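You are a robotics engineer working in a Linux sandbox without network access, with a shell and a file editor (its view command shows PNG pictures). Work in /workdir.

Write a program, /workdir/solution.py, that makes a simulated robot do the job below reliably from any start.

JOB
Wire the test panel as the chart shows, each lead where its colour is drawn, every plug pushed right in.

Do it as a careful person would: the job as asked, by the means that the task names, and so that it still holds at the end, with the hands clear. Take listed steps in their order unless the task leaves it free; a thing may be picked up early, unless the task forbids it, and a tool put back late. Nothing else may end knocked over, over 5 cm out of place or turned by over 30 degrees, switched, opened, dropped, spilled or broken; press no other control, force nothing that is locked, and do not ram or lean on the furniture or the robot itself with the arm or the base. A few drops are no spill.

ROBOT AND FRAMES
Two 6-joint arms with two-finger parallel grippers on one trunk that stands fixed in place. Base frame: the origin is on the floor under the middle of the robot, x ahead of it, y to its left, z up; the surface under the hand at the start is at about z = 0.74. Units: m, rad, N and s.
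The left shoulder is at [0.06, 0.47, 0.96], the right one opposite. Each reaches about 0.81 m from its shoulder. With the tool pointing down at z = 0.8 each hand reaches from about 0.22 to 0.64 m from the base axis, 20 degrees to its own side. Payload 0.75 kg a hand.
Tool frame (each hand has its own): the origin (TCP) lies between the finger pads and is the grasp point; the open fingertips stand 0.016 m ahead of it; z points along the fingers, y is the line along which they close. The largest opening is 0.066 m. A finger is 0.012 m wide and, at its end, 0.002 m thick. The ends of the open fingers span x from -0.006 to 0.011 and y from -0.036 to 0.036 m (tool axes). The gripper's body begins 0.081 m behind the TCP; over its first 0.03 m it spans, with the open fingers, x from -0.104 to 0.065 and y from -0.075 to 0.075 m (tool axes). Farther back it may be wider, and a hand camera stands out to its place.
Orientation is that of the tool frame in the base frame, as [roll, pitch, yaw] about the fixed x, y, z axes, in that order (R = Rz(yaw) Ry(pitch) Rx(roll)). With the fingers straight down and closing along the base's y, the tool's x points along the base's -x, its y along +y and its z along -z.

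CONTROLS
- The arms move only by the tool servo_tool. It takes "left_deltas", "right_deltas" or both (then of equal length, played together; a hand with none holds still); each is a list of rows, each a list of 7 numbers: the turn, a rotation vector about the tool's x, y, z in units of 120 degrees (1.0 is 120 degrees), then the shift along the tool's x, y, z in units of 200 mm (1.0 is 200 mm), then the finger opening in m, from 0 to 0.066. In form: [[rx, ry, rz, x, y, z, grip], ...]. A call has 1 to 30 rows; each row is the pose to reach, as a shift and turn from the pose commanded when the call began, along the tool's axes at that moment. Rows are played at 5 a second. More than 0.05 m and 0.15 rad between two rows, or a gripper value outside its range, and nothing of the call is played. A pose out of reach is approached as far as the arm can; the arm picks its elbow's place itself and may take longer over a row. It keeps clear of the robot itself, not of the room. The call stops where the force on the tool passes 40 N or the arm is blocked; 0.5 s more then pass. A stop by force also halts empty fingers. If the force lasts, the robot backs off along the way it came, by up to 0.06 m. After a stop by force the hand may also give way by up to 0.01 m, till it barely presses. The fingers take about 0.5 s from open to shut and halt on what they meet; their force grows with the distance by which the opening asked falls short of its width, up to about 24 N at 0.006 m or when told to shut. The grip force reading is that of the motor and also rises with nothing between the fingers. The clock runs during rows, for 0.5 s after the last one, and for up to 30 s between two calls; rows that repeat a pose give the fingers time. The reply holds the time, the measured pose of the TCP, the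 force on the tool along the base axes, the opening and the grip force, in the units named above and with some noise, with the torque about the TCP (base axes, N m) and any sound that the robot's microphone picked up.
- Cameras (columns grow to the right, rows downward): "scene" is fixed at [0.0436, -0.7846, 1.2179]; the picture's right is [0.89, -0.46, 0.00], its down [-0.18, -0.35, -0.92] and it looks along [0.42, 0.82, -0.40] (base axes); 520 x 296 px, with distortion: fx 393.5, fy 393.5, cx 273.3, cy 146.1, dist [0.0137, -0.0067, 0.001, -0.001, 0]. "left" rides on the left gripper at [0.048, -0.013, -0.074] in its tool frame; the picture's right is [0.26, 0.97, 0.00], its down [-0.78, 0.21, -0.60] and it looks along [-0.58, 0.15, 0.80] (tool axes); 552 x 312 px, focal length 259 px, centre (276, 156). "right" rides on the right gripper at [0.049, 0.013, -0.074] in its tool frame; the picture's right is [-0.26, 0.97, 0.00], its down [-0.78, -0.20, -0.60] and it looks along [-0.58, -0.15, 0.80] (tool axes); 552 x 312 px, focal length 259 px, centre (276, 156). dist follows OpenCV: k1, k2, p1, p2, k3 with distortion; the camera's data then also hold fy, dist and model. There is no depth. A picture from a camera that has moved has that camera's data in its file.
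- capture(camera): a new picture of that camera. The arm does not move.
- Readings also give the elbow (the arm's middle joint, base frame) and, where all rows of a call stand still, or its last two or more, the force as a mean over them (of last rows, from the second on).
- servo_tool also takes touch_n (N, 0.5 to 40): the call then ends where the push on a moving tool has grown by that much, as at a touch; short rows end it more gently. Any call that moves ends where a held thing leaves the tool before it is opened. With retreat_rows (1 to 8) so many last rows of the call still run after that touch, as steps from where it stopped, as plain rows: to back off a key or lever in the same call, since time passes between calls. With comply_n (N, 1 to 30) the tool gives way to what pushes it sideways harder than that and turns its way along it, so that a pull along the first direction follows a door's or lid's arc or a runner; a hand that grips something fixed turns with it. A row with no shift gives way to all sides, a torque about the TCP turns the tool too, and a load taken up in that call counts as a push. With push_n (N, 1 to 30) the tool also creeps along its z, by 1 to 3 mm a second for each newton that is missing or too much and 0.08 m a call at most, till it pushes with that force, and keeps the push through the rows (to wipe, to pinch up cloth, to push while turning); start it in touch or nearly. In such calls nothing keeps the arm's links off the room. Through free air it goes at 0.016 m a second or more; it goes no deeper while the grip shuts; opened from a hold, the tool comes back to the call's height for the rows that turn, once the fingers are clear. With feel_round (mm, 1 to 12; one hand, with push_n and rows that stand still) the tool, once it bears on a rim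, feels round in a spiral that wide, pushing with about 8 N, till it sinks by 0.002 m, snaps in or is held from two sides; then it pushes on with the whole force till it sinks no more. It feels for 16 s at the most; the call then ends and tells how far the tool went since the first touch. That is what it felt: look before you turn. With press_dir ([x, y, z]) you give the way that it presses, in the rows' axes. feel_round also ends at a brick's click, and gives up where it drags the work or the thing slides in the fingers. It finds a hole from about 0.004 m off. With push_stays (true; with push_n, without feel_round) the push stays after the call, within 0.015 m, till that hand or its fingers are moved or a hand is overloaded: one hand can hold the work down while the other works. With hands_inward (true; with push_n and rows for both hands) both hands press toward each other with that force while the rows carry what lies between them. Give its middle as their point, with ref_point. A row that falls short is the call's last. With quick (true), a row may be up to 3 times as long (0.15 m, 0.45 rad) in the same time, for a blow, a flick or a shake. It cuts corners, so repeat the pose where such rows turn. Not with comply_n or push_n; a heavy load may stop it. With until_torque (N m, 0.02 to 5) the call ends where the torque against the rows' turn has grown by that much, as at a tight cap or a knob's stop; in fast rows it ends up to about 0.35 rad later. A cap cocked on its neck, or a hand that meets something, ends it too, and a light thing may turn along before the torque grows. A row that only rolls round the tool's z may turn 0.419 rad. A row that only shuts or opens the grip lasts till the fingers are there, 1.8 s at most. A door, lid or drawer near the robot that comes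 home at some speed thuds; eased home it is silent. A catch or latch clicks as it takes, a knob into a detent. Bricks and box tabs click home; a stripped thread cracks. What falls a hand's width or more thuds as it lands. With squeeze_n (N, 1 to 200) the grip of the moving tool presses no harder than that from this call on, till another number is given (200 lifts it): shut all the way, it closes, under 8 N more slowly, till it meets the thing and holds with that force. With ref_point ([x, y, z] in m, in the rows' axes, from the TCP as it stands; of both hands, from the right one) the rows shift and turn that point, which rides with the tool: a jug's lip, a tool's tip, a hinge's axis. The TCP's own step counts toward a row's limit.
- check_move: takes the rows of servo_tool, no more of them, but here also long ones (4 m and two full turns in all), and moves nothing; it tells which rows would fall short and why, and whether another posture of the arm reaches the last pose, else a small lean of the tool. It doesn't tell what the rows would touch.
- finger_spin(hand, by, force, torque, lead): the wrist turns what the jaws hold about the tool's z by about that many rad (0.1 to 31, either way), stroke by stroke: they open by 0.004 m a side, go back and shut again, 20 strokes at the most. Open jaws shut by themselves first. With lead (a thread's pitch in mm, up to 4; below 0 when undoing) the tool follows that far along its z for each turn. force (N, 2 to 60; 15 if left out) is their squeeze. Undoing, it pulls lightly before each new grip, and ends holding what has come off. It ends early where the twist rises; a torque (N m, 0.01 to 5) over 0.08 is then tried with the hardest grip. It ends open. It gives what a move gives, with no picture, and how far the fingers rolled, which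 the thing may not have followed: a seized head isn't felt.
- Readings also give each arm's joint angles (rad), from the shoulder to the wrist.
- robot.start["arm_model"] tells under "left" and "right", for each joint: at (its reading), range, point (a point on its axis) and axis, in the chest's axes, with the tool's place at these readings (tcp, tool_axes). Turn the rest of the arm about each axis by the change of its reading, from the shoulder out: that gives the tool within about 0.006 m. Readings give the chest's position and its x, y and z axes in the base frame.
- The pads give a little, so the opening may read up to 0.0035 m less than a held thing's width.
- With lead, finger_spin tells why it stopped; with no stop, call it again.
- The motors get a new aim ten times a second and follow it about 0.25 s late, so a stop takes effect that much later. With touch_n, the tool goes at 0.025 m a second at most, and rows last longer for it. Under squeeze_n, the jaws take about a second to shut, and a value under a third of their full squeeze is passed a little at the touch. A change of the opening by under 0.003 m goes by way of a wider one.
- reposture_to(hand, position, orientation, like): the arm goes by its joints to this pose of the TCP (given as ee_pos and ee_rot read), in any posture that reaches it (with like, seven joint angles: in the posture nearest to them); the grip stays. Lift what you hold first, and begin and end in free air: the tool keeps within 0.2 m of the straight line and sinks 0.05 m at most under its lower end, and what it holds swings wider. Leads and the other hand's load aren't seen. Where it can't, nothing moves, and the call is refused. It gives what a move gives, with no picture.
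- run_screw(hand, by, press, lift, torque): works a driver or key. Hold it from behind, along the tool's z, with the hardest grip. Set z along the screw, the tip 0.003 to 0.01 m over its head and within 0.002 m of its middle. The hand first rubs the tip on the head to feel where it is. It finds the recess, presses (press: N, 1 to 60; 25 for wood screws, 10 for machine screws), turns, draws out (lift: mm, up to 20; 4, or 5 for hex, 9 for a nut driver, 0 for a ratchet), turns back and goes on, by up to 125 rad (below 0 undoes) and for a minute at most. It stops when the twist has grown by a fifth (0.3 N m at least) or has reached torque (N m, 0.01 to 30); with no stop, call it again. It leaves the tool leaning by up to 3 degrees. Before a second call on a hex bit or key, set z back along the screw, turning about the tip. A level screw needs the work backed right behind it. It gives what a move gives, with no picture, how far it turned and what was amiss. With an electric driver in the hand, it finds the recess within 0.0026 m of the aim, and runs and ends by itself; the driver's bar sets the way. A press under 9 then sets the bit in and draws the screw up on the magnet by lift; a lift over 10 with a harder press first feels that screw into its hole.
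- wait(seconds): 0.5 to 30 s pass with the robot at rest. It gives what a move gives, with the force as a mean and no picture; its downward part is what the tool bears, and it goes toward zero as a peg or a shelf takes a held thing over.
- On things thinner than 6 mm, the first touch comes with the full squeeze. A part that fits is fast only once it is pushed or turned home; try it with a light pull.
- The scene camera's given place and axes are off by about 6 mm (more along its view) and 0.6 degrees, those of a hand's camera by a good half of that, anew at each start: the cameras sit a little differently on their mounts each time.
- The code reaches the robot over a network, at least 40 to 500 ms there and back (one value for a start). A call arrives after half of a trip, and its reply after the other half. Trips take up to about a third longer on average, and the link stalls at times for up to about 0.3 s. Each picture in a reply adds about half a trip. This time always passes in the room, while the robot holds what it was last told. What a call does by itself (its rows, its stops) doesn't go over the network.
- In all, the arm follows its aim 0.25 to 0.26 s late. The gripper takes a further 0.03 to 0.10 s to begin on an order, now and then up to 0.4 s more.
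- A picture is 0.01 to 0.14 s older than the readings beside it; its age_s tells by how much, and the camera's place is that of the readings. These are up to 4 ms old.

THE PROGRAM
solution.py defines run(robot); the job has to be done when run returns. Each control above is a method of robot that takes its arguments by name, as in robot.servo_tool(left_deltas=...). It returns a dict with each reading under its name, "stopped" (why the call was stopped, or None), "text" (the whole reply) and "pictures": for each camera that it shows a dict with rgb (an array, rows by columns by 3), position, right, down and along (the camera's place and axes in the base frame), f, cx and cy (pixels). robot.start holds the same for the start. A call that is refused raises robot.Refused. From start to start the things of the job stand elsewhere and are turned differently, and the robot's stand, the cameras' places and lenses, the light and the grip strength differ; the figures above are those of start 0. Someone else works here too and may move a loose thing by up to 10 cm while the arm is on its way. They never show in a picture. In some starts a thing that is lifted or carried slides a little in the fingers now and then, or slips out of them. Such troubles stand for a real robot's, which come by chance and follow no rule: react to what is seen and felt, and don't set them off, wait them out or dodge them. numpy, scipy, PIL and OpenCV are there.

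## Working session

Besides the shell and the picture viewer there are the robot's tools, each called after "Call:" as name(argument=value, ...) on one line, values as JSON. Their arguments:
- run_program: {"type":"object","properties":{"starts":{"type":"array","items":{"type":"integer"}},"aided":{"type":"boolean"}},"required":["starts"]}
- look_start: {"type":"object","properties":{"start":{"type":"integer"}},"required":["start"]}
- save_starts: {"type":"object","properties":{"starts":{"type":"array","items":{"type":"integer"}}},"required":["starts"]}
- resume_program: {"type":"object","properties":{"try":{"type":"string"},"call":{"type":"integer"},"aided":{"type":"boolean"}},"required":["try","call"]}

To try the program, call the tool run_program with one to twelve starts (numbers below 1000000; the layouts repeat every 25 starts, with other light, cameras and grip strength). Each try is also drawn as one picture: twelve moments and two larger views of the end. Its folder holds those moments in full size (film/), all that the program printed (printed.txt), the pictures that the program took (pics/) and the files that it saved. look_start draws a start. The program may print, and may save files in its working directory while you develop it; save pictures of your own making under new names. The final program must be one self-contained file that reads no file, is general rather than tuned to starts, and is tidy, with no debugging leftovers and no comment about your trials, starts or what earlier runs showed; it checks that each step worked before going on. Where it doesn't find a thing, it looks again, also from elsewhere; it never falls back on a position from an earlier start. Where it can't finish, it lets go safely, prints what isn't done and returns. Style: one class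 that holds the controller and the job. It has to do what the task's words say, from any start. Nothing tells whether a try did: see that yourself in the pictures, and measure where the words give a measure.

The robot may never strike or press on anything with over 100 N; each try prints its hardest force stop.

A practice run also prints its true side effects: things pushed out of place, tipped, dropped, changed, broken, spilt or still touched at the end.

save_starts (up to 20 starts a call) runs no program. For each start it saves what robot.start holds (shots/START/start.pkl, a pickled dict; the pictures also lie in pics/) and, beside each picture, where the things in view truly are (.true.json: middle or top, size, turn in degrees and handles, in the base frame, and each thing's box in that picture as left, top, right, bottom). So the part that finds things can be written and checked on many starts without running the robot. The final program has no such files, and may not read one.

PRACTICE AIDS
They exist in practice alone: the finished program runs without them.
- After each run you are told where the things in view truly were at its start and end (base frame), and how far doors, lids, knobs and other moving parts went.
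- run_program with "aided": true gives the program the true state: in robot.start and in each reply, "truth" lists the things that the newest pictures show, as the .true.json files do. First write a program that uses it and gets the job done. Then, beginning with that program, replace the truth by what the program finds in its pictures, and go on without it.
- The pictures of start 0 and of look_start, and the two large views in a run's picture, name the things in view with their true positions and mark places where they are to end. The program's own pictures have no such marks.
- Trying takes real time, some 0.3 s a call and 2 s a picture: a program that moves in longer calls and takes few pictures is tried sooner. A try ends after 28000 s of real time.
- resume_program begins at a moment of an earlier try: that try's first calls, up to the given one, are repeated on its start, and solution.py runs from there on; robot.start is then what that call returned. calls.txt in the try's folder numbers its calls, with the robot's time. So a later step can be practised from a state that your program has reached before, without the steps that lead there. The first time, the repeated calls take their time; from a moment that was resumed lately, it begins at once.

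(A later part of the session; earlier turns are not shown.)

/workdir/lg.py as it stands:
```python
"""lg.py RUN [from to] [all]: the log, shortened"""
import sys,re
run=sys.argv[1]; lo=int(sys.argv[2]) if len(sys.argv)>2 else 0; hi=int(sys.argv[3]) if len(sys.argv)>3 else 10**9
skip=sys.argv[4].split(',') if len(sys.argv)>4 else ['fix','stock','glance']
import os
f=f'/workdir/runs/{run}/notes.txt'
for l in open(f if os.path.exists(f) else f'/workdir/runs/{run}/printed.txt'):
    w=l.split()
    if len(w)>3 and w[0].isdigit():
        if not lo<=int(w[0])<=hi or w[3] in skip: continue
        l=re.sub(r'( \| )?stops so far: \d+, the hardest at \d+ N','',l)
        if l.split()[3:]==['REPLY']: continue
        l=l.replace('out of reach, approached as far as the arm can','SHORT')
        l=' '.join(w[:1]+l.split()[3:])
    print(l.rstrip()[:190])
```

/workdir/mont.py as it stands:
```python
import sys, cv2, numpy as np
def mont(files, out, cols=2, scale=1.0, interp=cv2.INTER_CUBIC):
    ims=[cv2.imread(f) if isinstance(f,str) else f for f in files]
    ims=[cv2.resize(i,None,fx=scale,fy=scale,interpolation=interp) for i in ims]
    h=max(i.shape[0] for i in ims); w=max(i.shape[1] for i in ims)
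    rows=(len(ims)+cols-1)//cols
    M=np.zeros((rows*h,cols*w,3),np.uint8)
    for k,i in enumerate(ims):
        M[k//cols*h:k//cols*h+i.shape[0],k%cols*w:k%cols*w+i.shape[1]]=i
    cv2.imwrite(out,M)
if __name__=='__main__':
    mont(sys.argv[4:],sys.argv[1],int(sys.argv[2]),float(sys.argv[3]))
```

Call:
run_program(starts=[0,8,21,2], aided=true)

```text
start 0: the program ran to its end; ended at 1547 s after 808 calls; force stops 0; side effects: green lead a is still touched; picture: runs/040_start0/film.png
truly, at the start (base frame, m): red test lead middle [0.37, -0.336, 0.754]; red test plug middle [0.35, -0.24, 0.757], turned -97.0 degrees; red test plug middle [0.39, -0.24, 0.757], turned -86.0 degrees; orange test lead middle [0.45, 0.276, 0.754]; orange test plug middle [0.43, 0.18, 0.757], turned -96.0 degrees; orange test plug middle [0.47, 0.18, 0.757], turned -84.0 degrees; yellow test lead middle [0.292, -0.066, 0.754]; yellow test plug middle [0.272, 0.03, 0.757], turned -72.0 degrees; yellow test plug middle [0.312, 0.03, 0.757], turned -106.0 degrees; black test lead middle [0.53, -0.336, 0.754]; black test plug middle [0.51, -0.24, 0.757], turned -106.0 degrees; black test plug middle [0.55, -0.24, 0.757], turned -57.0 degrees; pink test lead middle [0.29, 0.276, 0.754]; pink test plug middle [0.27, 0.18, 0.757], turned -116.0 degrees; pink test plug middle [0.31, 0.18, 0.757], turned -57.0 degrees; blue test lead middle [0.53, 0.276, 0.754]
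truly, at the end (base frame, m): red test lead middle [0.536, 0.042, 0.825]; red test plug middle [0.496, 0.046, 0.803], turned -152.0 degrees; red test plug middle [0.496, -0.011, 0.803], turned 148.0 degrees; orange test lead middle [0.529, -0.093, 0.882]; orange test plug middle [0.496, -0.106, 0.803], turned 79.0 degrees; orange test plug middle [0.496, -0.049, 0.803], turned -24.0 degrees; yellow test lead middle [0.473, -0.101, 0.817]; yellow test plug middle [0.44, -0.144, 0.803], turned 45.0 degrees; yellow test plug middle [0.496, -0.144, 0.803], turned -150.0 degrees; black test plug middle [0.44, 0.084, 0.803], turned 83.0 degrees; pink test lead middle [0.449, -0.044, 0.836]; pink test plug middle [0.44, 0.046, 0.803], turned -14.0 degrees; pink test plug middle [0.384, -0.106, 0.803], turned 113.0 degrees; blue test lead middle [0.445, -0.079, 0.832]; blue test plug middle [0.44, 0.008, 0.803], turned -28.0 degrees; blue test plug middle [0.384, -0.144, 0.803], turned 180.0 degrees
SEATED [0, 1, 2, 3, 4, 5, 6, 7, 8, 9, 11, 12, 13, 14, 15, 16, 17] troubles 7 cpu 266
aborted

start 8: the program ran to its end; ended at 1736 s after 987 calls; force stops 0; side effects: green lead a is still touched; green lead b is still touched; white lead is still touched; picture: runs/040_start8/film.png
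truly, at the start (base frame, m): red test lead middle [0.42, -0.386, 0.754]; red test plug middle [0.4, -0.29, 0.757], turned -97.0 degrees; red test plug middle [0.44, -0.29, 0.757], turned -86.0 degrees; orange test lead middle [0.5, 0.226, 0.754]; orange test plug middle [0.48, 0.13, 0.757], turned -96.0 degrees; orange test plug middle [0.52, 0.13, 0.757], turned -84.0 degrees; yellow test lead middle [0.342, -0.116, 0.754]; yellow test plug middle [0.322, -0.02, 0.757], turned -72.0 degrees; yellow test plug middle [0.362, -0.02, 0.757], turned -106.0 degrees; black test lead middle [0.58, -0.386, 0.754]; black test plug middle [0.56, -0.29, 0.757], turned -106.0 degrees; black test plug middle [0.6, -0.29, 0.757], turned -57.0 degrees; pink test lead middle [0.34, 0.226, 0.754]; pink test plug middle [0.32, 0.13, 0.757], turned -116.0 degrees; pink test plug middle [0.36, 0.13, 0.757], turned -57.0 degrees; blue test lead middle [0.58, 0.226, 0.754]
truly, at the end (base frame, m): red test lead middle [0.593, -0.051, 0.84]; red test plug middle [0.543, -0.064, 0.803], turned -177.0 degrees; red test plug middle [0.544, -0.007, 0.803], turned 32.0 degrees; orange test lead middle [0.521, -0.146, 0.827]; orange test plug middle [0.54, -0.159, 0.803], turned -143.0 degrees; orange test plug middle [0.542, -0.101, 0.803], turned -148.0 degrees; yellow test lead middle [0.51, -0.152, 0.815]; yellow test plug middle [0.483, -0.195, 0.803], turned 96.0 degrees; yellow test plug middle [0.539, -0.197, 0.803], turned -132.0 degrees; black test lead middle [0.528, 0.064, 0.799]; black test plug middle [0.545, 0.031, 0.803], turned -149.0 degrees; pink test lead middle [0.34, 0.226, 0.754]; pink test plug middle [0.32, 0.13, 0.757], turned -163.0 degrees; blue test lead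 middle [0.498, -0.13, 0.852]; blue test plug middle [0.487, -0.043, 0.803], turned -31.0 degrees; blue test plug middle [0.427, -0.193, 0.803], turned 109.0 degrees
SEATED [0, 1, 2, 3, 4, 5, 6, 8, 9, 11, 12, 14, 15, 17] troubles 7 cpu 327
aborted

start 21: the program ran to its end; ended at 1830 s after 929 calls; force stops 3, the hardest at 40 N; side effects: pink lead b is still touched; pink lead is still touched; picture: runs/040_start21/film.png
truly, at the start (base frame, m): red test lead middle [0.42, -0.236, 0.754]; red test plug middle [0.4, -0.14, 0.757], turned -97.0 degrees; red test plug middle [0.44, -0.14, 0.757], turned -86.0 degrees; orange test lead middle [0.5, 0.376, 0.754]; orange test plug middle [0.48, 0.28, 0.757], turned -96.0 degrees; orange test plug middle [0.52, 0.28, 0.757], turned -84.0 degrees; yellow test lead middle [0.342, 0.034, 0.754]; yellow test plug middle [0.322, 0.13, 0.757], turned -72.0 degrees; yellow test plug middle [0.362, 0.13, 0.757], turned -106.0 degrees; black test lead middle [0.58, -0.236, 0.754]; black test plug middle [0.56, -0.14, 0.757], turned -106.0 degrees; black test plug middle [0.6, -0.14, 0.757], turned -57.0 degrees; pink test lead middle [0.34, 0.376, 0.754]; pink test plug middle [0.32, 0.28, 0.757], turned -116.0 degrees; pink test plug middle [0.36, 0.28, 0.757], turned -57.0 degrees; blue test lead middle [0.58, 0.376, 0.754]
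truly, at the end (base frame, m): orange test lead middle [0.463, -0.046, 0.842]; orange test plug middle [0.484, -0.039, 0.803], turned -77.0 degrees; yellow test lead middle [0.448, -0.065, 0.889]; yellow test plug middle [0.477, -0.076, 0.803], turned 137.0 degrees; yellow test plug middle [0.422, -0.067, 0.804], turned -74.0 degrees; black test lead middle [0.467, 0.108, 0.827]; pink test lead middle [0.346, -0.015, 0.919]; pink test plug middle [0.373, -0.021, 0.804], turned 80.0 degrees; pink test plug middle [0.396, 0.098, 0.932], turned -112.0 degrees; blue test lead middle [0.433, -0.014, 0.857]; blue test plug middle [0.367, -0.058, 0.803], turned 116.0 degrees; green test lead middle [0.45, 0.092, 0.831]; green test plug middle [0.435, 0.008, 0.803], turned -167.0 degrees; white test lead middle [0.402, 0.047, 0.863]; white test plug middle [0.429, -0.03, 0.803], turned -169.0 degrees; purple test lead middle [0.428, 0.005, 0.821]
SEATED [0, 1, 2, 3, 4, 5, 6, 8, 9, 10, 11, 12, 13, 14, 15, 16, 17] troubles 7 cpu 314
aborted

start 2: the program ran to its end; ended at 1386 s after 807 calls; force stops 1, the hardest at 40 N; side effects: white lead a is still touched; white lead b is still touched; white lead is still touched; picture: runs/040_start2/film.png
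truly, at the start (base frame, m): red test lead middle [0.37, -0.236, 0.754]; red test plug middle [0.35, -0.14, 0.757], turned -97.0 degrees; red test plug middle [0.39, -0.14, 0.757], turned -86.0 degrees; orange test lead middle [0.45, 0.376, 0.754]; orange test plug middle [0.43, 0.28, 0.757], turned -96.0 degrees; orange test plug middle [0.47, 0.28, 0.757], turned -84.0 degrees; yellow test lead middle [0.292, 0.034, 0.754]; yellow test plug middle [0.272, 0.13, 0.757], turned -72.0 degrees; yellow test plug middle [0.312, 0.13, 0.757], turned -106.0 degrees; black test lead middle [0.53, -0.236, 0.754]; black test plug middle [0.51, -0.14, 0.757], turned -106.0 degrees; black test plug middle [0.55, -0.14, 0.757], turned -57.0 degrees; pink test lead middle [0.29, 0.376, 0.754]; pink test plug middle [0.27, 0.28, 0.757], turned -116.0 degrees; pink test plug middle [0.31, 0.28, 0.757], turned -57.0 degrees; blue test lead middle [0.53, 0.376, 0.754]
truly, at the end (base frame, m): red test lead middle [0.514, 0.142, 0.877]; red test plug middle [0.495, 0.148, 0.803], turned 15.0 degrees; red test plug middle [0.494, 0.091, 0.803], turned -138.0 degrees; orange test lead middle [0.524, 0.051, 0.853]; orange test plug middle [0.493, 0.053, 0.803], turned 119.0 degrees; orange test plug middle [0.492, -0.004, 0.803], turned -20.0 degrees; yellow test lead middle [0.448, -0.026, 0.823]; yellow test plug middle [0.491, -0.042, 0.803], turned 154.0 degrees; yellow test plug middle [0.435, -0.041, 0.803], turned -71.0 degrees; black test lead middle [0.457, 0.136, 0.831]; black test plug middle [0.44, 0.187, 0.803], turned 84.0 degrees; black test plug middle [0.496, 0.186, 0.803], turned 26.0 degrees; pink test lead middle [0.29, 0.376, 0.754]; pink test plug middle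 [0.27, 0.28, 0.757], turned -85.0 degrees; pink test plug middle [0.31, 0.28, 0.757], turned -22.0 degrees; blue test lead middle [0.368, 0.025, 0.82]
SEATED [0, 1, 2, 3, 4, 5, 6, 8, 9, 10, 12, 13, 15, 17] troubles 7 cpu 286
aborted
```

```bash
cd /workdir; for s in 0 8 21 2; do echo "== $s"; grep -E "TROUBLE|PANEL|share|REPLY|lay " runs/040_start$s/notes.txt | grep -v "snap" | sed -E 's/\{\(.left.*//' | cut -c1-170; done
```

```text
== 0
  52   141   146 share {5: 'right', 12: 'right'} 
 105   258   271 lay left 1.84 [0.3947 0.0403 0.7985] [0.3282 -0.9446 0] [0 -0 -1] [0.31 -0.8921 0.3287] 80
 125   301   314 lay left 1.303 [0.3947 0.0403 0.7985] [0.3301 -0.9439 0] [0 -0 -1] [0.3301 -0.9439 0.0054] 78
 162   368   387 share {0: 'right', 6: 'left'} 
 249   525   566 share {3: 'left', 4: 'right'} 
 337   669   771 share {1: 'right', 2: 'left'} 
 408   796   939 share {9: 'left', 15: 'right'} 
 482   930  1102 share {7: 'left', 16: 'right'} 
 560  1078  1290 share {11: 'right', 14: 'left'} 
 631  1220  1538 share {8: 'left', 17: 'right'} 
 700  1351  1741 share {10: 'right', 13: 'left'} 
 749  1466  1910 TROUBLE the right arm cannot reach [ 0.436 -0.061  0.832]
 788  1532  2057 TROUBLE a plug has swung in the fingers
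 793  1537  2070 TROUBLE there is no place to lay a plug down
 796  1537  2076 TROUBLE there is no place to lay a plug down
 799  1537  2080 TROUBLE there is no place to lay a plug down
 802  1537  2085 TROUBLE there is no place to lay a plug down
 805  1537  2089 TROUBLE there is no place to lay a plug down
== 8
  52   129   144 share {5: 'right', 12: 'right'} 
 100   222   250 lay left 2.157 [0.4427 -0.0113 0.7971] [0.283 -0.9591 0] [0.1648 -0.1996 -0.9659] [0.2321 -0.7866 0.5721] 61
 121   264   292 lay right 1.643 [0.3621 -0.2601 0.7551] [0.9312 -0.3646 0] [0 0 -1] [0.849 -0.3324 0.4107] 80
 142   302   333 TROUBLE the fingers did not get round a plug
 157   318   349 REPLY heard: pop
 194   385   441 lay left 2.409 [0.443 -0.0112 0.7971] [0.2932 -0.956 0] [0.1648 -0.1996 -0.9659] [0.2447 -0.7977 0.5511] 67
 233   453   512 share {0: 'right', 6: 'left'} 
 305   579   651 share {3: 'right', 4: 'right'} 
 354   672   774 lay left 3.284 [0.4267 -0.146 0.7971] [-0.2667 0.9638 -0] [0.3555 -0.6112 -0.7071] [-0.2666 0.9636 -0.0189] 80
 431   803   987 TROUBLE a plug did not go into its socket
 436   806  1000 lay right 3.227 [0.4334 -0.0124 0.7971] [-0.0419 -0.9991 0] [0.1579 0.205 -0.9659] [-0.0393 -0.9364 0.3487] 80
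 449   841  1039 TROUBLE a plug is not where it was seen
 471   866  1077 TROUBLE a plug did not come out
 486   878  1097 REPLY heard: pop
 553   986  1256 lay left 3.678 [0.4267 -0.146 0.7971] [-0.2673 0.9636 -0] [0.3555 -0.6112 -0.7071] [-0.2666 0.9609 -0.0745] 78
 613  1080  1441 share {1: 'left', 2: 'right'} 
 618  1094  1460 TROUBLE a plug lies where no hand can take it
 627  1106  1474 PANEL MOVED [-0.0047 -0.0012 0 -0.0165] 15
 627  1106  1477 TROUBLE a plug lies where no hand can take it
 705  1240  1682 share {9: 'right', 15: 'left'} 
 778  1372  1877 share {8: 'left', 17: 'right'} 
 846  1494  2053 share {11: 'right', 14: 'left'} 
 918  1622  2246 share {10: 'right', 13: 'left'} 
 984  1734  2433 TROUBLE a plug did not go right in
== 21
  50   132   144 share {5: 'left', 12: 'right'} 
 130   279   318 share {3: 'right', 4: 'left'} 
 205   420   504 REPLY heard: pop
 241   478   613 share {1: 'left', 2: 'left'} 
 291   579   731 lay right 3.433 [0.4404 0.1428 0.7999] [-0.7273 -0.6863 -0] [0.3788 0.5971 -0.7071] [-0.7273 -0.6863 -0.0003] 61
 331   665   848 share {0: 'left', 6: 'left'} 
 336   678   856 PANEL MOVED [-0.0045 -0.0094 0 -0.0181] 11
 409   816  1047 lay right 2.959 [0.4203 -0.0075 0.7999] [-0.2004 0.9797 0] [0.1668 0.1979 -0.9659] [-0.1219 0.596 0.7936] 51
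 449   899  1149 share {9: 'left', 15: 'right'} 
 517  1030  1324 share {11: 'right', 14: 'left'} 
 611  1210  1637 share {8: 'left', 17: 'right'} 
 682  1350  1860 share {10: 'right', 13: 'left'} 
 760  1510  2133 share {7: 'left', 16: 'right'} 
 765  1524  2144 TROUBLE a plug lies where no hand can take it
 774  1538  2158 TROUBLE a plug lies where no hand can take it
 864  1728  2500 TROUBLE a plug did not go into its socket
 896  1767  2591 REPLY heard: pop
 897  1767  2593 TROUBLE a plug did not go right in
 915  1790  2652 lay left 3.15 [0.3486 0.1284 0.7579] [-0.278 -0.9606 0] [0 -0 -1] [-0.2458 -0.8493 0.4672] 80
 916  1801  2670 REPLY stopped in row 7 (right hand): the force on the tool passed its limit at 40 N (the readings are from after the stop); the commanded pose is now the
 916  1801  2670 TROUBLE an arm was stopped
 920  1804  2689 lay left 3.205 [0.3513 0.166 0.7579] [-0.2141 -0.9768 0] [0 -0 -1] [-0.1893 -0.8636 0.4672] 80
 921  1815  2711 REPLY stopped in row 4 (right hand): the force on the tool passed its limit at 40 N (the readings are from after the stop); the commanded pose is now the
 921  1815  2711 TROUBLE an arm was stopped
 925  1818  2730 lay left 3.181 [0.3224 0.1294 0.7579] [-0.3189 -0.9478 0] [0 -0 -1] [-0.282 -0.838 0.4672] 80
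 926  1829  2751 REPLY stopped in row 4 (right hand): the force on the tool passed its limit at 40 N (the readings are from after the stop); the commanded pose is now the
 926  1829  2751 TROUBLE an arm was stopped
== 2
  50   123   136 share {5: 'left', 12: 'right'} 
 121   232   264 share {1: 'left', 2: 'right'} 
 189   338   406 share {3: 'right', 4: 'left'} 
 265   462   573 share {0: 'left', 6: 'left'} 
 315   554   690 lay right 2.643 [0.3775 0.0005 0.7988] [-0.0715 0.9974 0] [0 0 -1] [-0.0533 0.7433 0.6668] 64
 356   626   779 share {9: 'left', 15: 'right'} 
 422   742   948 share {10: 'right', 13: 'left'} 
 492   852  1110 share {8: 'left', 17: 'right'} 
 558   970  1289 share {11: 'right', 14: 'left'} 
 592  1040  1396 TROUBLE the fingers missed a plug
 614  1080  1460 TROUBLE a plug is not where it was seen
 649  1148  1585 TROUBLE a plug has swung in the fingers
 697  1207  1733 REPLY stopped in row 3 (right hand): the force on the tool passed its limit at 40 N (the readings are from after the stop); the commanded pose is now the
 697  1207  1733 TROUBLE an arm was stopped
 702  1210  1749 lay right 3.408 [0.2837 -0.0086 0.7568] [-0.758 0.6523 -0] [0 0 -1] [-0.7444 0.6405 -0.1888] 80
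 727  1265  1876 TROUBLE a plug is not between the fingers
 748  1300  1936 TROUBLE the fingers did not get round a plug
 763  1316  1962 REPLY heard: pop
 773  1346  2016 PANEL MOVED [0.0001 0.0037 0 -0.0235] 12
 804  1386  2111 TROUBLE a plug has swung in the fingers
```

View /workdir/runs/040_start0/film.png

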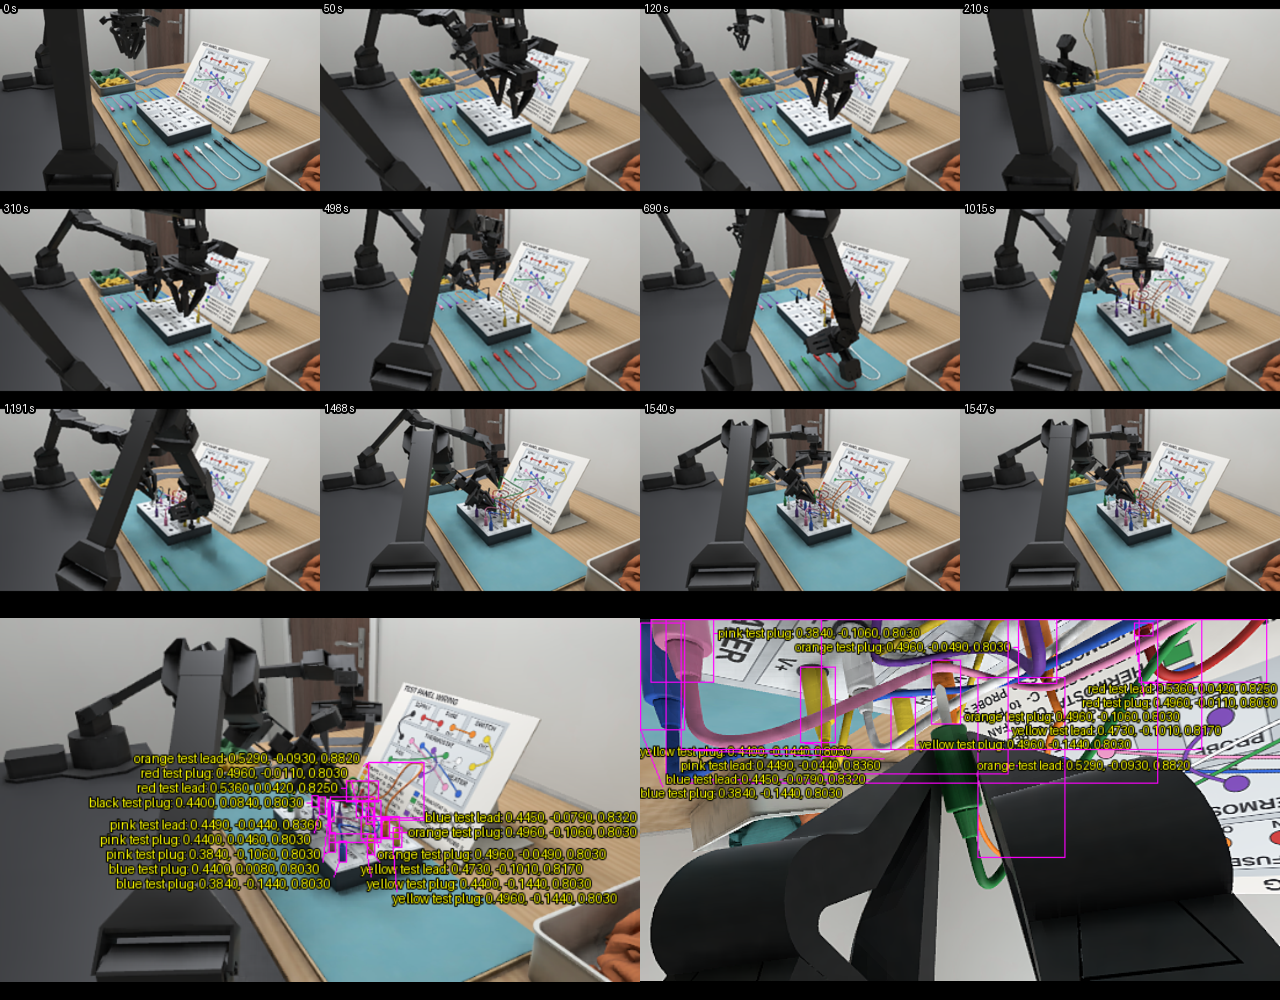

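```bash
cd /workdir && python lg.py 040_start0 700 795 fix,stock,glance,flat,width,few | cut -c1-175
```

```text
700 SEAT 17 True -0.5 18.12 18.12
700 MARK (8, 17)
700 share {10: 'right', 13: 'left'} {('left', 10): 1.7, ('left', 13): 0.6, ('right', 10): 2.0, ('right', 13): 1.3}
705 found [([0.276, -0.244, 0.761], [0.04, -0.93, -0.36], [0.7, 0.74]), ([0.312, -0.252, 0.77], [0.2, -0.51, -0.83], [0.69, 0.55]), ([0.315, -0.251, 0.759], [0.16, -0.54, -0.8
705 pick (10, 13) right 2.42 48 [-0.0029 0.6691 -0.7431]
708 plug [0.2754 -0.2404 0.7565] [0.0149 -0.9999 0] [0.362] 0.8152 [0 0 0] miss [-17.6 -2.6 41.1]
710 plug [0.2748 -0.2404 0.7565] [0.0149 -0.9999 0.0001] [0.3989] 0.8188 [-0.6585 -0.0423 -0.0207] miss [-7.7 -2.1 13.4]
712 plug [0.2752 -0.2403 0.7564] [0.0144 -0.9999 0] [0.5195] 0.8066 [0.4174 0.115 -0.0341] miss [-4.2 -1.2 -0.4]
714 plug [0.2749 -0.2403 0.7564] [0.0135 -0.9999 0.0001] [0.5192] 0.8334 [-0.2589 0.0443 -0.0251] miss [-4.5 -1.4 -0.6]
717 hold right [21 -0.3 28.2] 47.26 [0.4554] 0.6412 was [19.5 0 30] 47.71 0.6995 2.07
717 MARK (10, 13)
724 in air [0.3197 0.0176 0.9537] [0.0186 0.0666 0.9976] [0.9378 1.001] [0.7444 0.7372] cable [16.3 14.4 123.8]
724 air grasp left 1.01 50 0 [0.6443 0.3504 -0.6798] 0.02808
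726 plug [0.3191 0.0164 0.9542] [0.0332 0.0781 0.9964] [0.7155] 0.9243 [0 0 0] miss [-2.7 -0 41.8]
728 plug [0.3185 0.016 0.9547] [0.0313 0.076 0.9966] [0.7157] 0.9051 [-0.585 -0.3731 0.4793] miss [-2.4 0.4 14.7]
730 plug [0.319 0.0164 0.9541] [0.0339 0.0786 0.9963] [0.639] 0.9587 [0.4756 0.383 -0.5928] miss [-1.12 -0.2753 0.6014]
732 hold left [25.1 0.1 28.7] 50.24 [0.5718] 0.7954 was [25 0 28.8] 50.17 0.8899 0.4192
732 MARK (10, 13)
732 insert 10 right -30
736 hold right [21.6 -0.2 28.1] 49.23 [0.4484] 0.8257 was [21 -0.3 28.2] 47.26 0.7787 1.481
739 hold right [20.4 -0.4 -12.2] 148 [0.1736] 0.9848 was [21.6 -0.2 28.1] 49.23 0.4586 48.43
739 hold left [25.2 0 29.1] 50.76 [0.4939] 0.855 was [25.1 0.1 28.7] 50.24 0.8359 0.5409
739 stereo [22.4 0.1 26.6] 51.39 [0.3129 0.1853] moved [0.8 0.3 -1.5]
742 hover [1.3 0.8 5.4] 0.774 0.8
743 dip [1.273 -0.1597 0.4091] [-5.3, -9.0, 10.7]
744 rub [1.04 -0.0157 0.5905] [8.1, 12.8, 0.7]
745 dip [1.179 0.1537 0.4237] [-4.9, -9.2, 9.5]
749 hold right [19.5 -0 -20.4] 160.4 [0.3439] 0.8844 was [22.4 0.1 26.6] 51.39 0.5207 67.34
749 hold left [25 0.1 29.8] 50.39 [0.4674] 0.8637 was [25.1 0.1 28.7] 50.24 0.8036 1.279
749 stereo [20.1 -1.1 -20.9] 159.7 [0.4062 0.2712] moved [0.5995 -1.056 -0.5571]
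749 TROUBLE the right arm cannot reach [ 0.436 -0.061 0.832]
753 MARK (10, 13)
753 insert 13 left -30
756 hold left [25.3 -0 28.8] 51.2 [0.5434] 0.8116 was [25.1 0.1 28.7] 50.24 0.868 0.7193
759 hold left [25.3 0.1 29] 51.22 [0.5713] 0.8021 was [25.3 -0 28.8] 51.2 0.8921 0.2622
759 hold right [23.6 -0 25.1] 53.8 [0.4403] 0.8395 was [20.1 -1.1 -20.9] 159.7 0.5861 69.5
759 stereo [24.7 0.3 30] 49.66 [0.5258 0.4837] moved [-0.6094 0.2973 1.202]
761 hover [1.3 -2.1 7.4] 0.2066 0.65
762 dip [-0 1 -4.5] [-1.5, 2.7, 5.5]
764 hold left [24.8 0.2 29.7] 50.37 [0.5392] 0.9285 was [24.7 0.3 30] 49.66 0.9106 0.5005
764 push 0 [0.2 0.1 -8.9] [-1.6, 2.1, 6.6]
765 push 3 [1.2 0.2 -11.6] [-5.0, 7.3, 14.1]
766 REPLY heard: snap
766 push 7 [1.5 0.1 -15.4] [-6.9, 10.1, 20.1]
767 push 11 [1.5 0 -15.4] [-6.5, 7.1, 15.4]
771 SEAT 13 True 0.5 20.25 20.25
771 MARK (10, 13)
771 insert 10 right -30
774 hold right [22.8 -0.1 26.7] 52.67 [0.4806] 0.864 was [23.6 -0 25.1] 53.8 0.8423 1.149
777 hold right [22.3 -0.3 27.6] 51.58 [0.3823] 0.4197 was [22.8 -0.1 26.7] 52.67 0.6098 0.711
777 stereo [21.9 -0.3 27.9] 49.7 [0.3806 0.3431] moved [-0.8235 -0.1532 1.2]
782 hover [0.6 1.7 6.5] 0.2614 1.1
783 dip [-0.2098 -0.2979 -0.5754] [-1.6, -1.9, 5.0]
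784 rub [-0.5 0.5 -2.9] [7.5, 10.7, -3.9]
785 dip [-0.4 0.5 -3.1] [-2.9, -3.9, 3.3]
787 hold right [13.9 -0.1 -2.3] 157.9 [0.3806] 0.9582 was [21.9 -0.3 27.9] 49.7 0.5132 60.26
787 push 0 [-15.2 9.4 18.6] [-6.9, -12.1, 7.0]
788 TROUBLE a plug has swung in the fingers
793 MARK (10, 13)
793 TROUBLE there is no place to lay a plug down
```

```bash
cd /workdir && python off.py 040_start0 3 0.8 736 738 739 748 749 759 776 777 787
```

```text
(no output)
```

View /workdir/v/a.png

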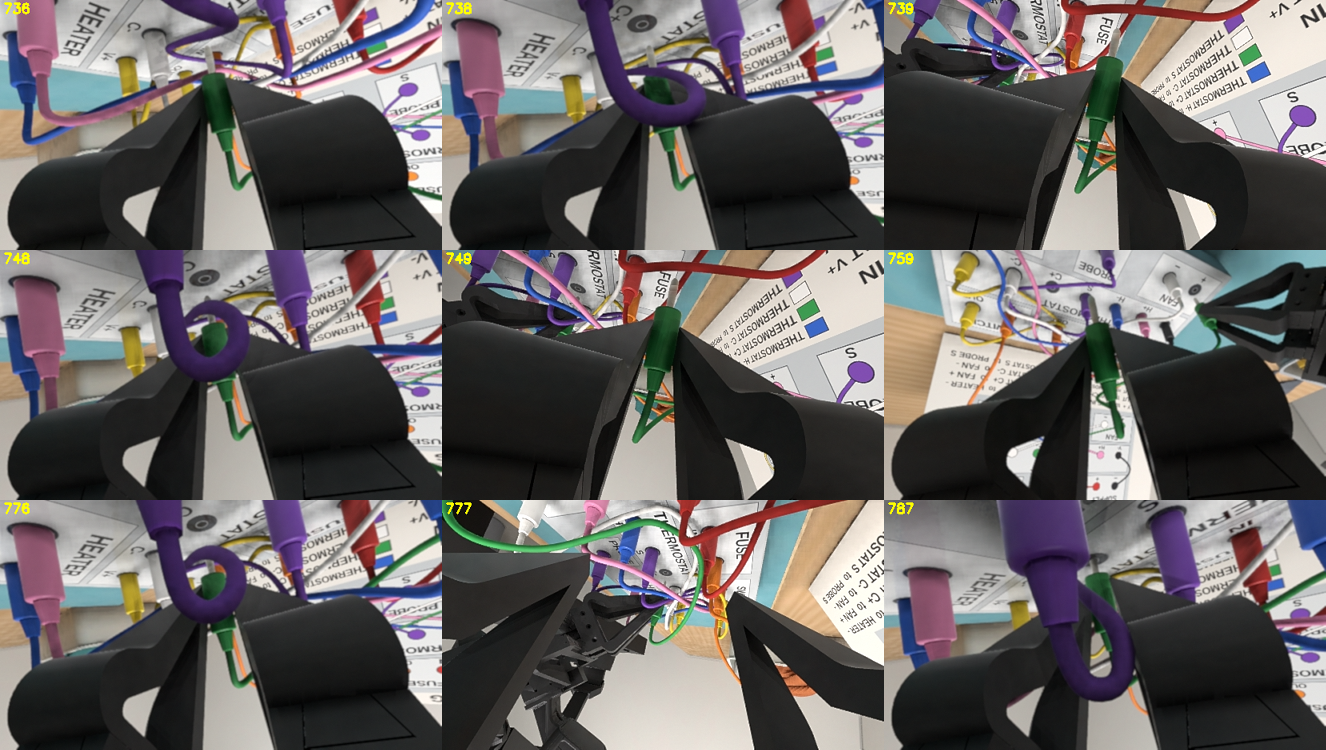

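```bash
cd /workdir && python lg.py 040_start8 100 160 fix,stock,glance,flat,width,few | cut -c1-165; echo ...; python lg.py 040_start8 354 490 fix,stock,glance,flat,width,few,hover | cut -c1-165
```

```text
100 SEAT 5 True -0.5 24.46 24.46
100 MARK (5, 12)
100 lay left 2.157 [0.4427 -0.0113 0.7971] [0.283 -0.9591 0] [0.1648 -0.1996 -0.9659] [0.2321 -0.7866 0.5721] 61
107 MARK (5, 12)
112 found [([0.447, -0.012, 0.801], [0.66, -0.72, -0.21], [0.71, 0.78])]
112 pick (5, 12) right 5.5 65 [-0.2374 0.3497 -0.9063]
114 plug [0.4486 -0.0101 0.7971] [0.5389 -0.8424 -0] [0.5548] 0.6433 [0 0 0] miss [-9.6 -0.1 44.6]
116 plug [0.4486 -0.0103 0.7972] [0.534 -0.8455 0] [0.477] 0.5508 [-0.0444 -0.1386 0.0583] miss [-1.3 0.6 11.9]
118 plug [0.4486 -0.0104 0.7972] [0.5375 -0.8432 0.0001] [0.4416] 0.4681 [0.0269 -0.1625 -0.0247] miss [-1.3 -1.6 1.1]
121 hold right [29 -0.1 23.1] 65.75 [0.5778] 0.5901 was [28 0 24.6] 64.61 0.8139 1.624
121 MARK (5, 12)
121 lay right 1.643 [0.3621 -0.2601 0.7551] [0.9312 -0.3646 0] [0 0 -1] [0.849 -0.3324 0.4107] 80
127 MARK (5, 12)
131 found [([0.364, -0.256, 0.76], [1.0, -0.02, 0.04], [0.83, 0.9]), ([0.366, -0.261, 0.742], [0.29, 0.32, 0.9], [0.8, 0.39]), ([0.375, -0.259, 0.753], [-0.83, 0.23,
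131 pick (5, 12) right 1.474 55 [-0.5734 0.0106 -0.8192]
133 plug [0.3619 -0.2572 0.7551] [1 -0.0087 0] [0.7298] 0.8448 [0 0 0] miss [-12.8 -1.4 42]
135 plug [0.3617 -0.2573 0.7551] [1 -0.0076 -0.0001] [0.6032] 0.7306 [-0.1559 -0.0636 0.022] miss [-5.2 -0.5 18.2]
137 plug [0.3622 -0.2573 0.7551] [1 -0.0027 -0.0001] [0.5992] 0.6321 [0.5026 0.0078 -0.0027] miss [-3.2 -1 17.2]
139 plug [0.3623 -0.2572 0.7551] [1 -0.0009 -0] [0.5758] 0.6994 [0.0953 0.0779 -0.0042] miss [-3.2 -0.9 17.2]
141 plug [0.3622 -0.2571 0.7551] [1 -0.0005 -0] [0.5686] 0.7059 [-0.1476 0.0482 -0.002] miss [-3.1 -0.8 17.2]
142 TROUBLE the fingers did not get round a plug
147 MARK (5, 12)
156 hold right [24 -0.2 28.8] 45.96 [0.3899] 0.7181 was [24.3 0 30.1] 45 0.6772 3.008
157 REPLY heard: pop
158 hold right [24 -0.4 28.9] 45.54 [0.4397] 0.7533 was [24 -0.2 28.8] 45.96 0.741 0.19
158 MARK (5, 12)
...
354 SEAT 3 True -0.5 16.96 16.96
354 MARK (3, 4)
354 lay left 3.284 [0.4267 -0.146 0.7971] [-0.2667 0.9638 -0] [0.3555 -0.6112 -0.7071] [-0.2666 0.9636 -0.0189] 80
362 MARK (3, 4)
367 found [([0.429, -0.144, 0.798], [-0.51, 0.86, 0.01], [0.58, 0.86]), ([0.538, -0.098, 0.811], [0.97, 0.1, 0.22], [0.34, 0.87])]
367 pick (3, 4) right 1.876 48 [0.3361 -0.5787 -0.7431]
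369 plug [0.4298 -0.144 0.7971] [-0.5088 0.8609 -0.0001] [0.595] 0.7422 [0 0 0] miss [-14.8 -0.8 41.7]
371 plug [0.43 -0.1441 0.7971] [-0.5106 0.8598 -0.0001] [0.5306] 0.7122 [0.1683 -0.0819 -0.0406] miss [-7.7 -0.9 12.7]
373 plug [0.4299 -0.144 0.7971] [-0.5086 0.861 -0.0001] [0.528] 0.6088 [-0.0793 0.0999 0.0495] miss [-2.1 0.3 1.5]
376 hold right [25 -0.3 26.5] 51.89 [0.4504] 0.5767 was [21.9 0 32] 47.55 0.6051 3.651
376 MARK (3, 4)
376 insert 4 right -25
379 hold right [24.9 -0.4 26.4] 52.15 [0.4055] 0.7635 was [25 -0.3 26.5] 51.89 0.7109 0.308
382 hold right [24.6 -0.7 27.3] 51.83 [0.5152] 0.7754 was [24.9 -0.4 26.4] 52.15 0.8254 0.8502
382 stereo [24.5 -1.1 28.2] 53.11 [0.6071 0.1669] moved [-0.5 -0.8 1.8]
387 dip [0.0836 0.4076 0.6288] [-6.6, -5.3, 9.4]
388 rub [1.002 0.7279 0.7205] [8.1, 8.9, -1.6]
389 dip [1.067 0.8121 0.6282] [-5.0, -5.0, 8.2]
393 hold right [24.6 -0.8 28.1] 53.66 [0.5491] 0.7899 was [24.5 -1.1 28.2] 53.11 0.8651 0.5102
393 stereo [23 -1.3 30] 48.87 [0.5554 0.175] moved [-1.4 -0.2 1.9]
398 dip [0.3322 0.0428 0.2158] [-1.7, -0.7, 7.3]
399 rub [-2.4 0.7 -3.8] [3.3, 5.3, -2.3]
400 dip [-2.5 0.7 -4.1] [-5.9, -5.0, 5.8]
402 hold right [25.6 -0.8 26.8] 57.65 [0.6023] 0.8237 was [23 -1.3 30] 48.87 0.8408 4.666
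402 push 0 [-5.2 3.1 -8.2] [-6.3, -1.7, 7.0]
406 hold right [25.9 -0.9 26.5] 58.23 [0.5493] 0.7707 was [25.6 -0.8 26.8] 57.65 0.8576 0.6311
406 stereo [25.9 -0.9 26.5] 58.62 [0.5314 0.0875] moved [0.3449 -0.0896 -0.2945]
409 dip [-0.1596 -0.0759 -0.1547] [-5.9, -6.4, 10.3]
410 rub [0.6866 0.6814 -0.0595] [4.8, 5.5, -0.3]
411 dip [0.862 1.032 -0.047] [-3.4, -1.7, 8.4]
415 hold right [25.4 -0.8 27.1] 57.2 [0.571] 0.8062 was [25.6 -0.8 26.8] 57.65 0.8935 0.2659
415 stereo [24.3 -1.1 28.6] 53.85 [0.6028 0.0975] moved [-1.3 -0.3 1.8]
418 dip [0.3256 0.4468 0.0504] [-6.2, -5.6, 10.1]
419 rub [0.9324 0.8987 0.0531] [5.2, 7.0, 0.0]
420 dip [1.29 0.8299 0.011] [-6.9, -6.5, 9.3]
424 hold right [25.3 -0.8 27.3] 56.7 [0.6035] 0.8173 was [25.6 -0.8 26.8] 57.65 0.9305 0.5944
424 stereo [25 -0.9 27.6] 56.25 [0.6088 0.1123] moved [-0.5534 -0.123 0.7975]
428 dip [0.2538 0.2411 -0.0645] [-5.6, -4.6, 8.8]
429 rub [1.5 0.8 0] [6.5, 7.5, -2.4]
430 dip [1.6 1 -0.2] [-6.6, -5.6, 9.4]
431 TROUBLE a plug did not go into its socket
436 MARK (3, 4)
436 lay right 3.227 [0.4334 -0.0124 0.7971] [-0.0419 -0.9991 0] [0.1579 0.205 -0.9659] [-0.0393 -0.9364 0.3487] 80
443 MARK (3, 4)
447 found [([0.466, -0.021, 0.811], [-0.5, -0.83, 0.26], [0.94, 0.75])]
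447 pick (3, 4) right 1.537 48 [0.234 0.3923 -0.8896]
449 TROUBLE a plug is not where it was seen
454 MARK (3, 4)
464 hold right [32.2 -0.3 19.8] 61.3 [0.3761] 0.7904 was [24.3 0 30.1] 45 0.5952 14.67
466 hold right [33.1 -0.2 19.9] 61.11 [0.3062] 0.8097 was [32.2 -0.3 19.8] 61.3 0.6301 3.079
468 hold right [33.2 -0.2 19.2] 61.53 [0.3087] 0.8527 was [33.1 -0.2 19.9] 61.11 0.6497 0.8583
471 TROUBLE a plug did not come out
476 MARK (3, 4)
485 hold right [14.3 0 -12.2] 151.8 [0.3513] 0.875 was [24.3 0 30.1] 45 0.4522 82.29
486 REPLY heard: pop
487 hold right [14.3 0 -12.4] 151.9 [0.483] 0.8829 was [14.3 0 -12.2] 151.8 0.8362 0.1493
487 MARK (3, 4)
```

```bash
cd /workdir && python off.py 040_start8 3 0.8 137 143 144 381 382 402 447 449 485
```

```text
(no output)
```

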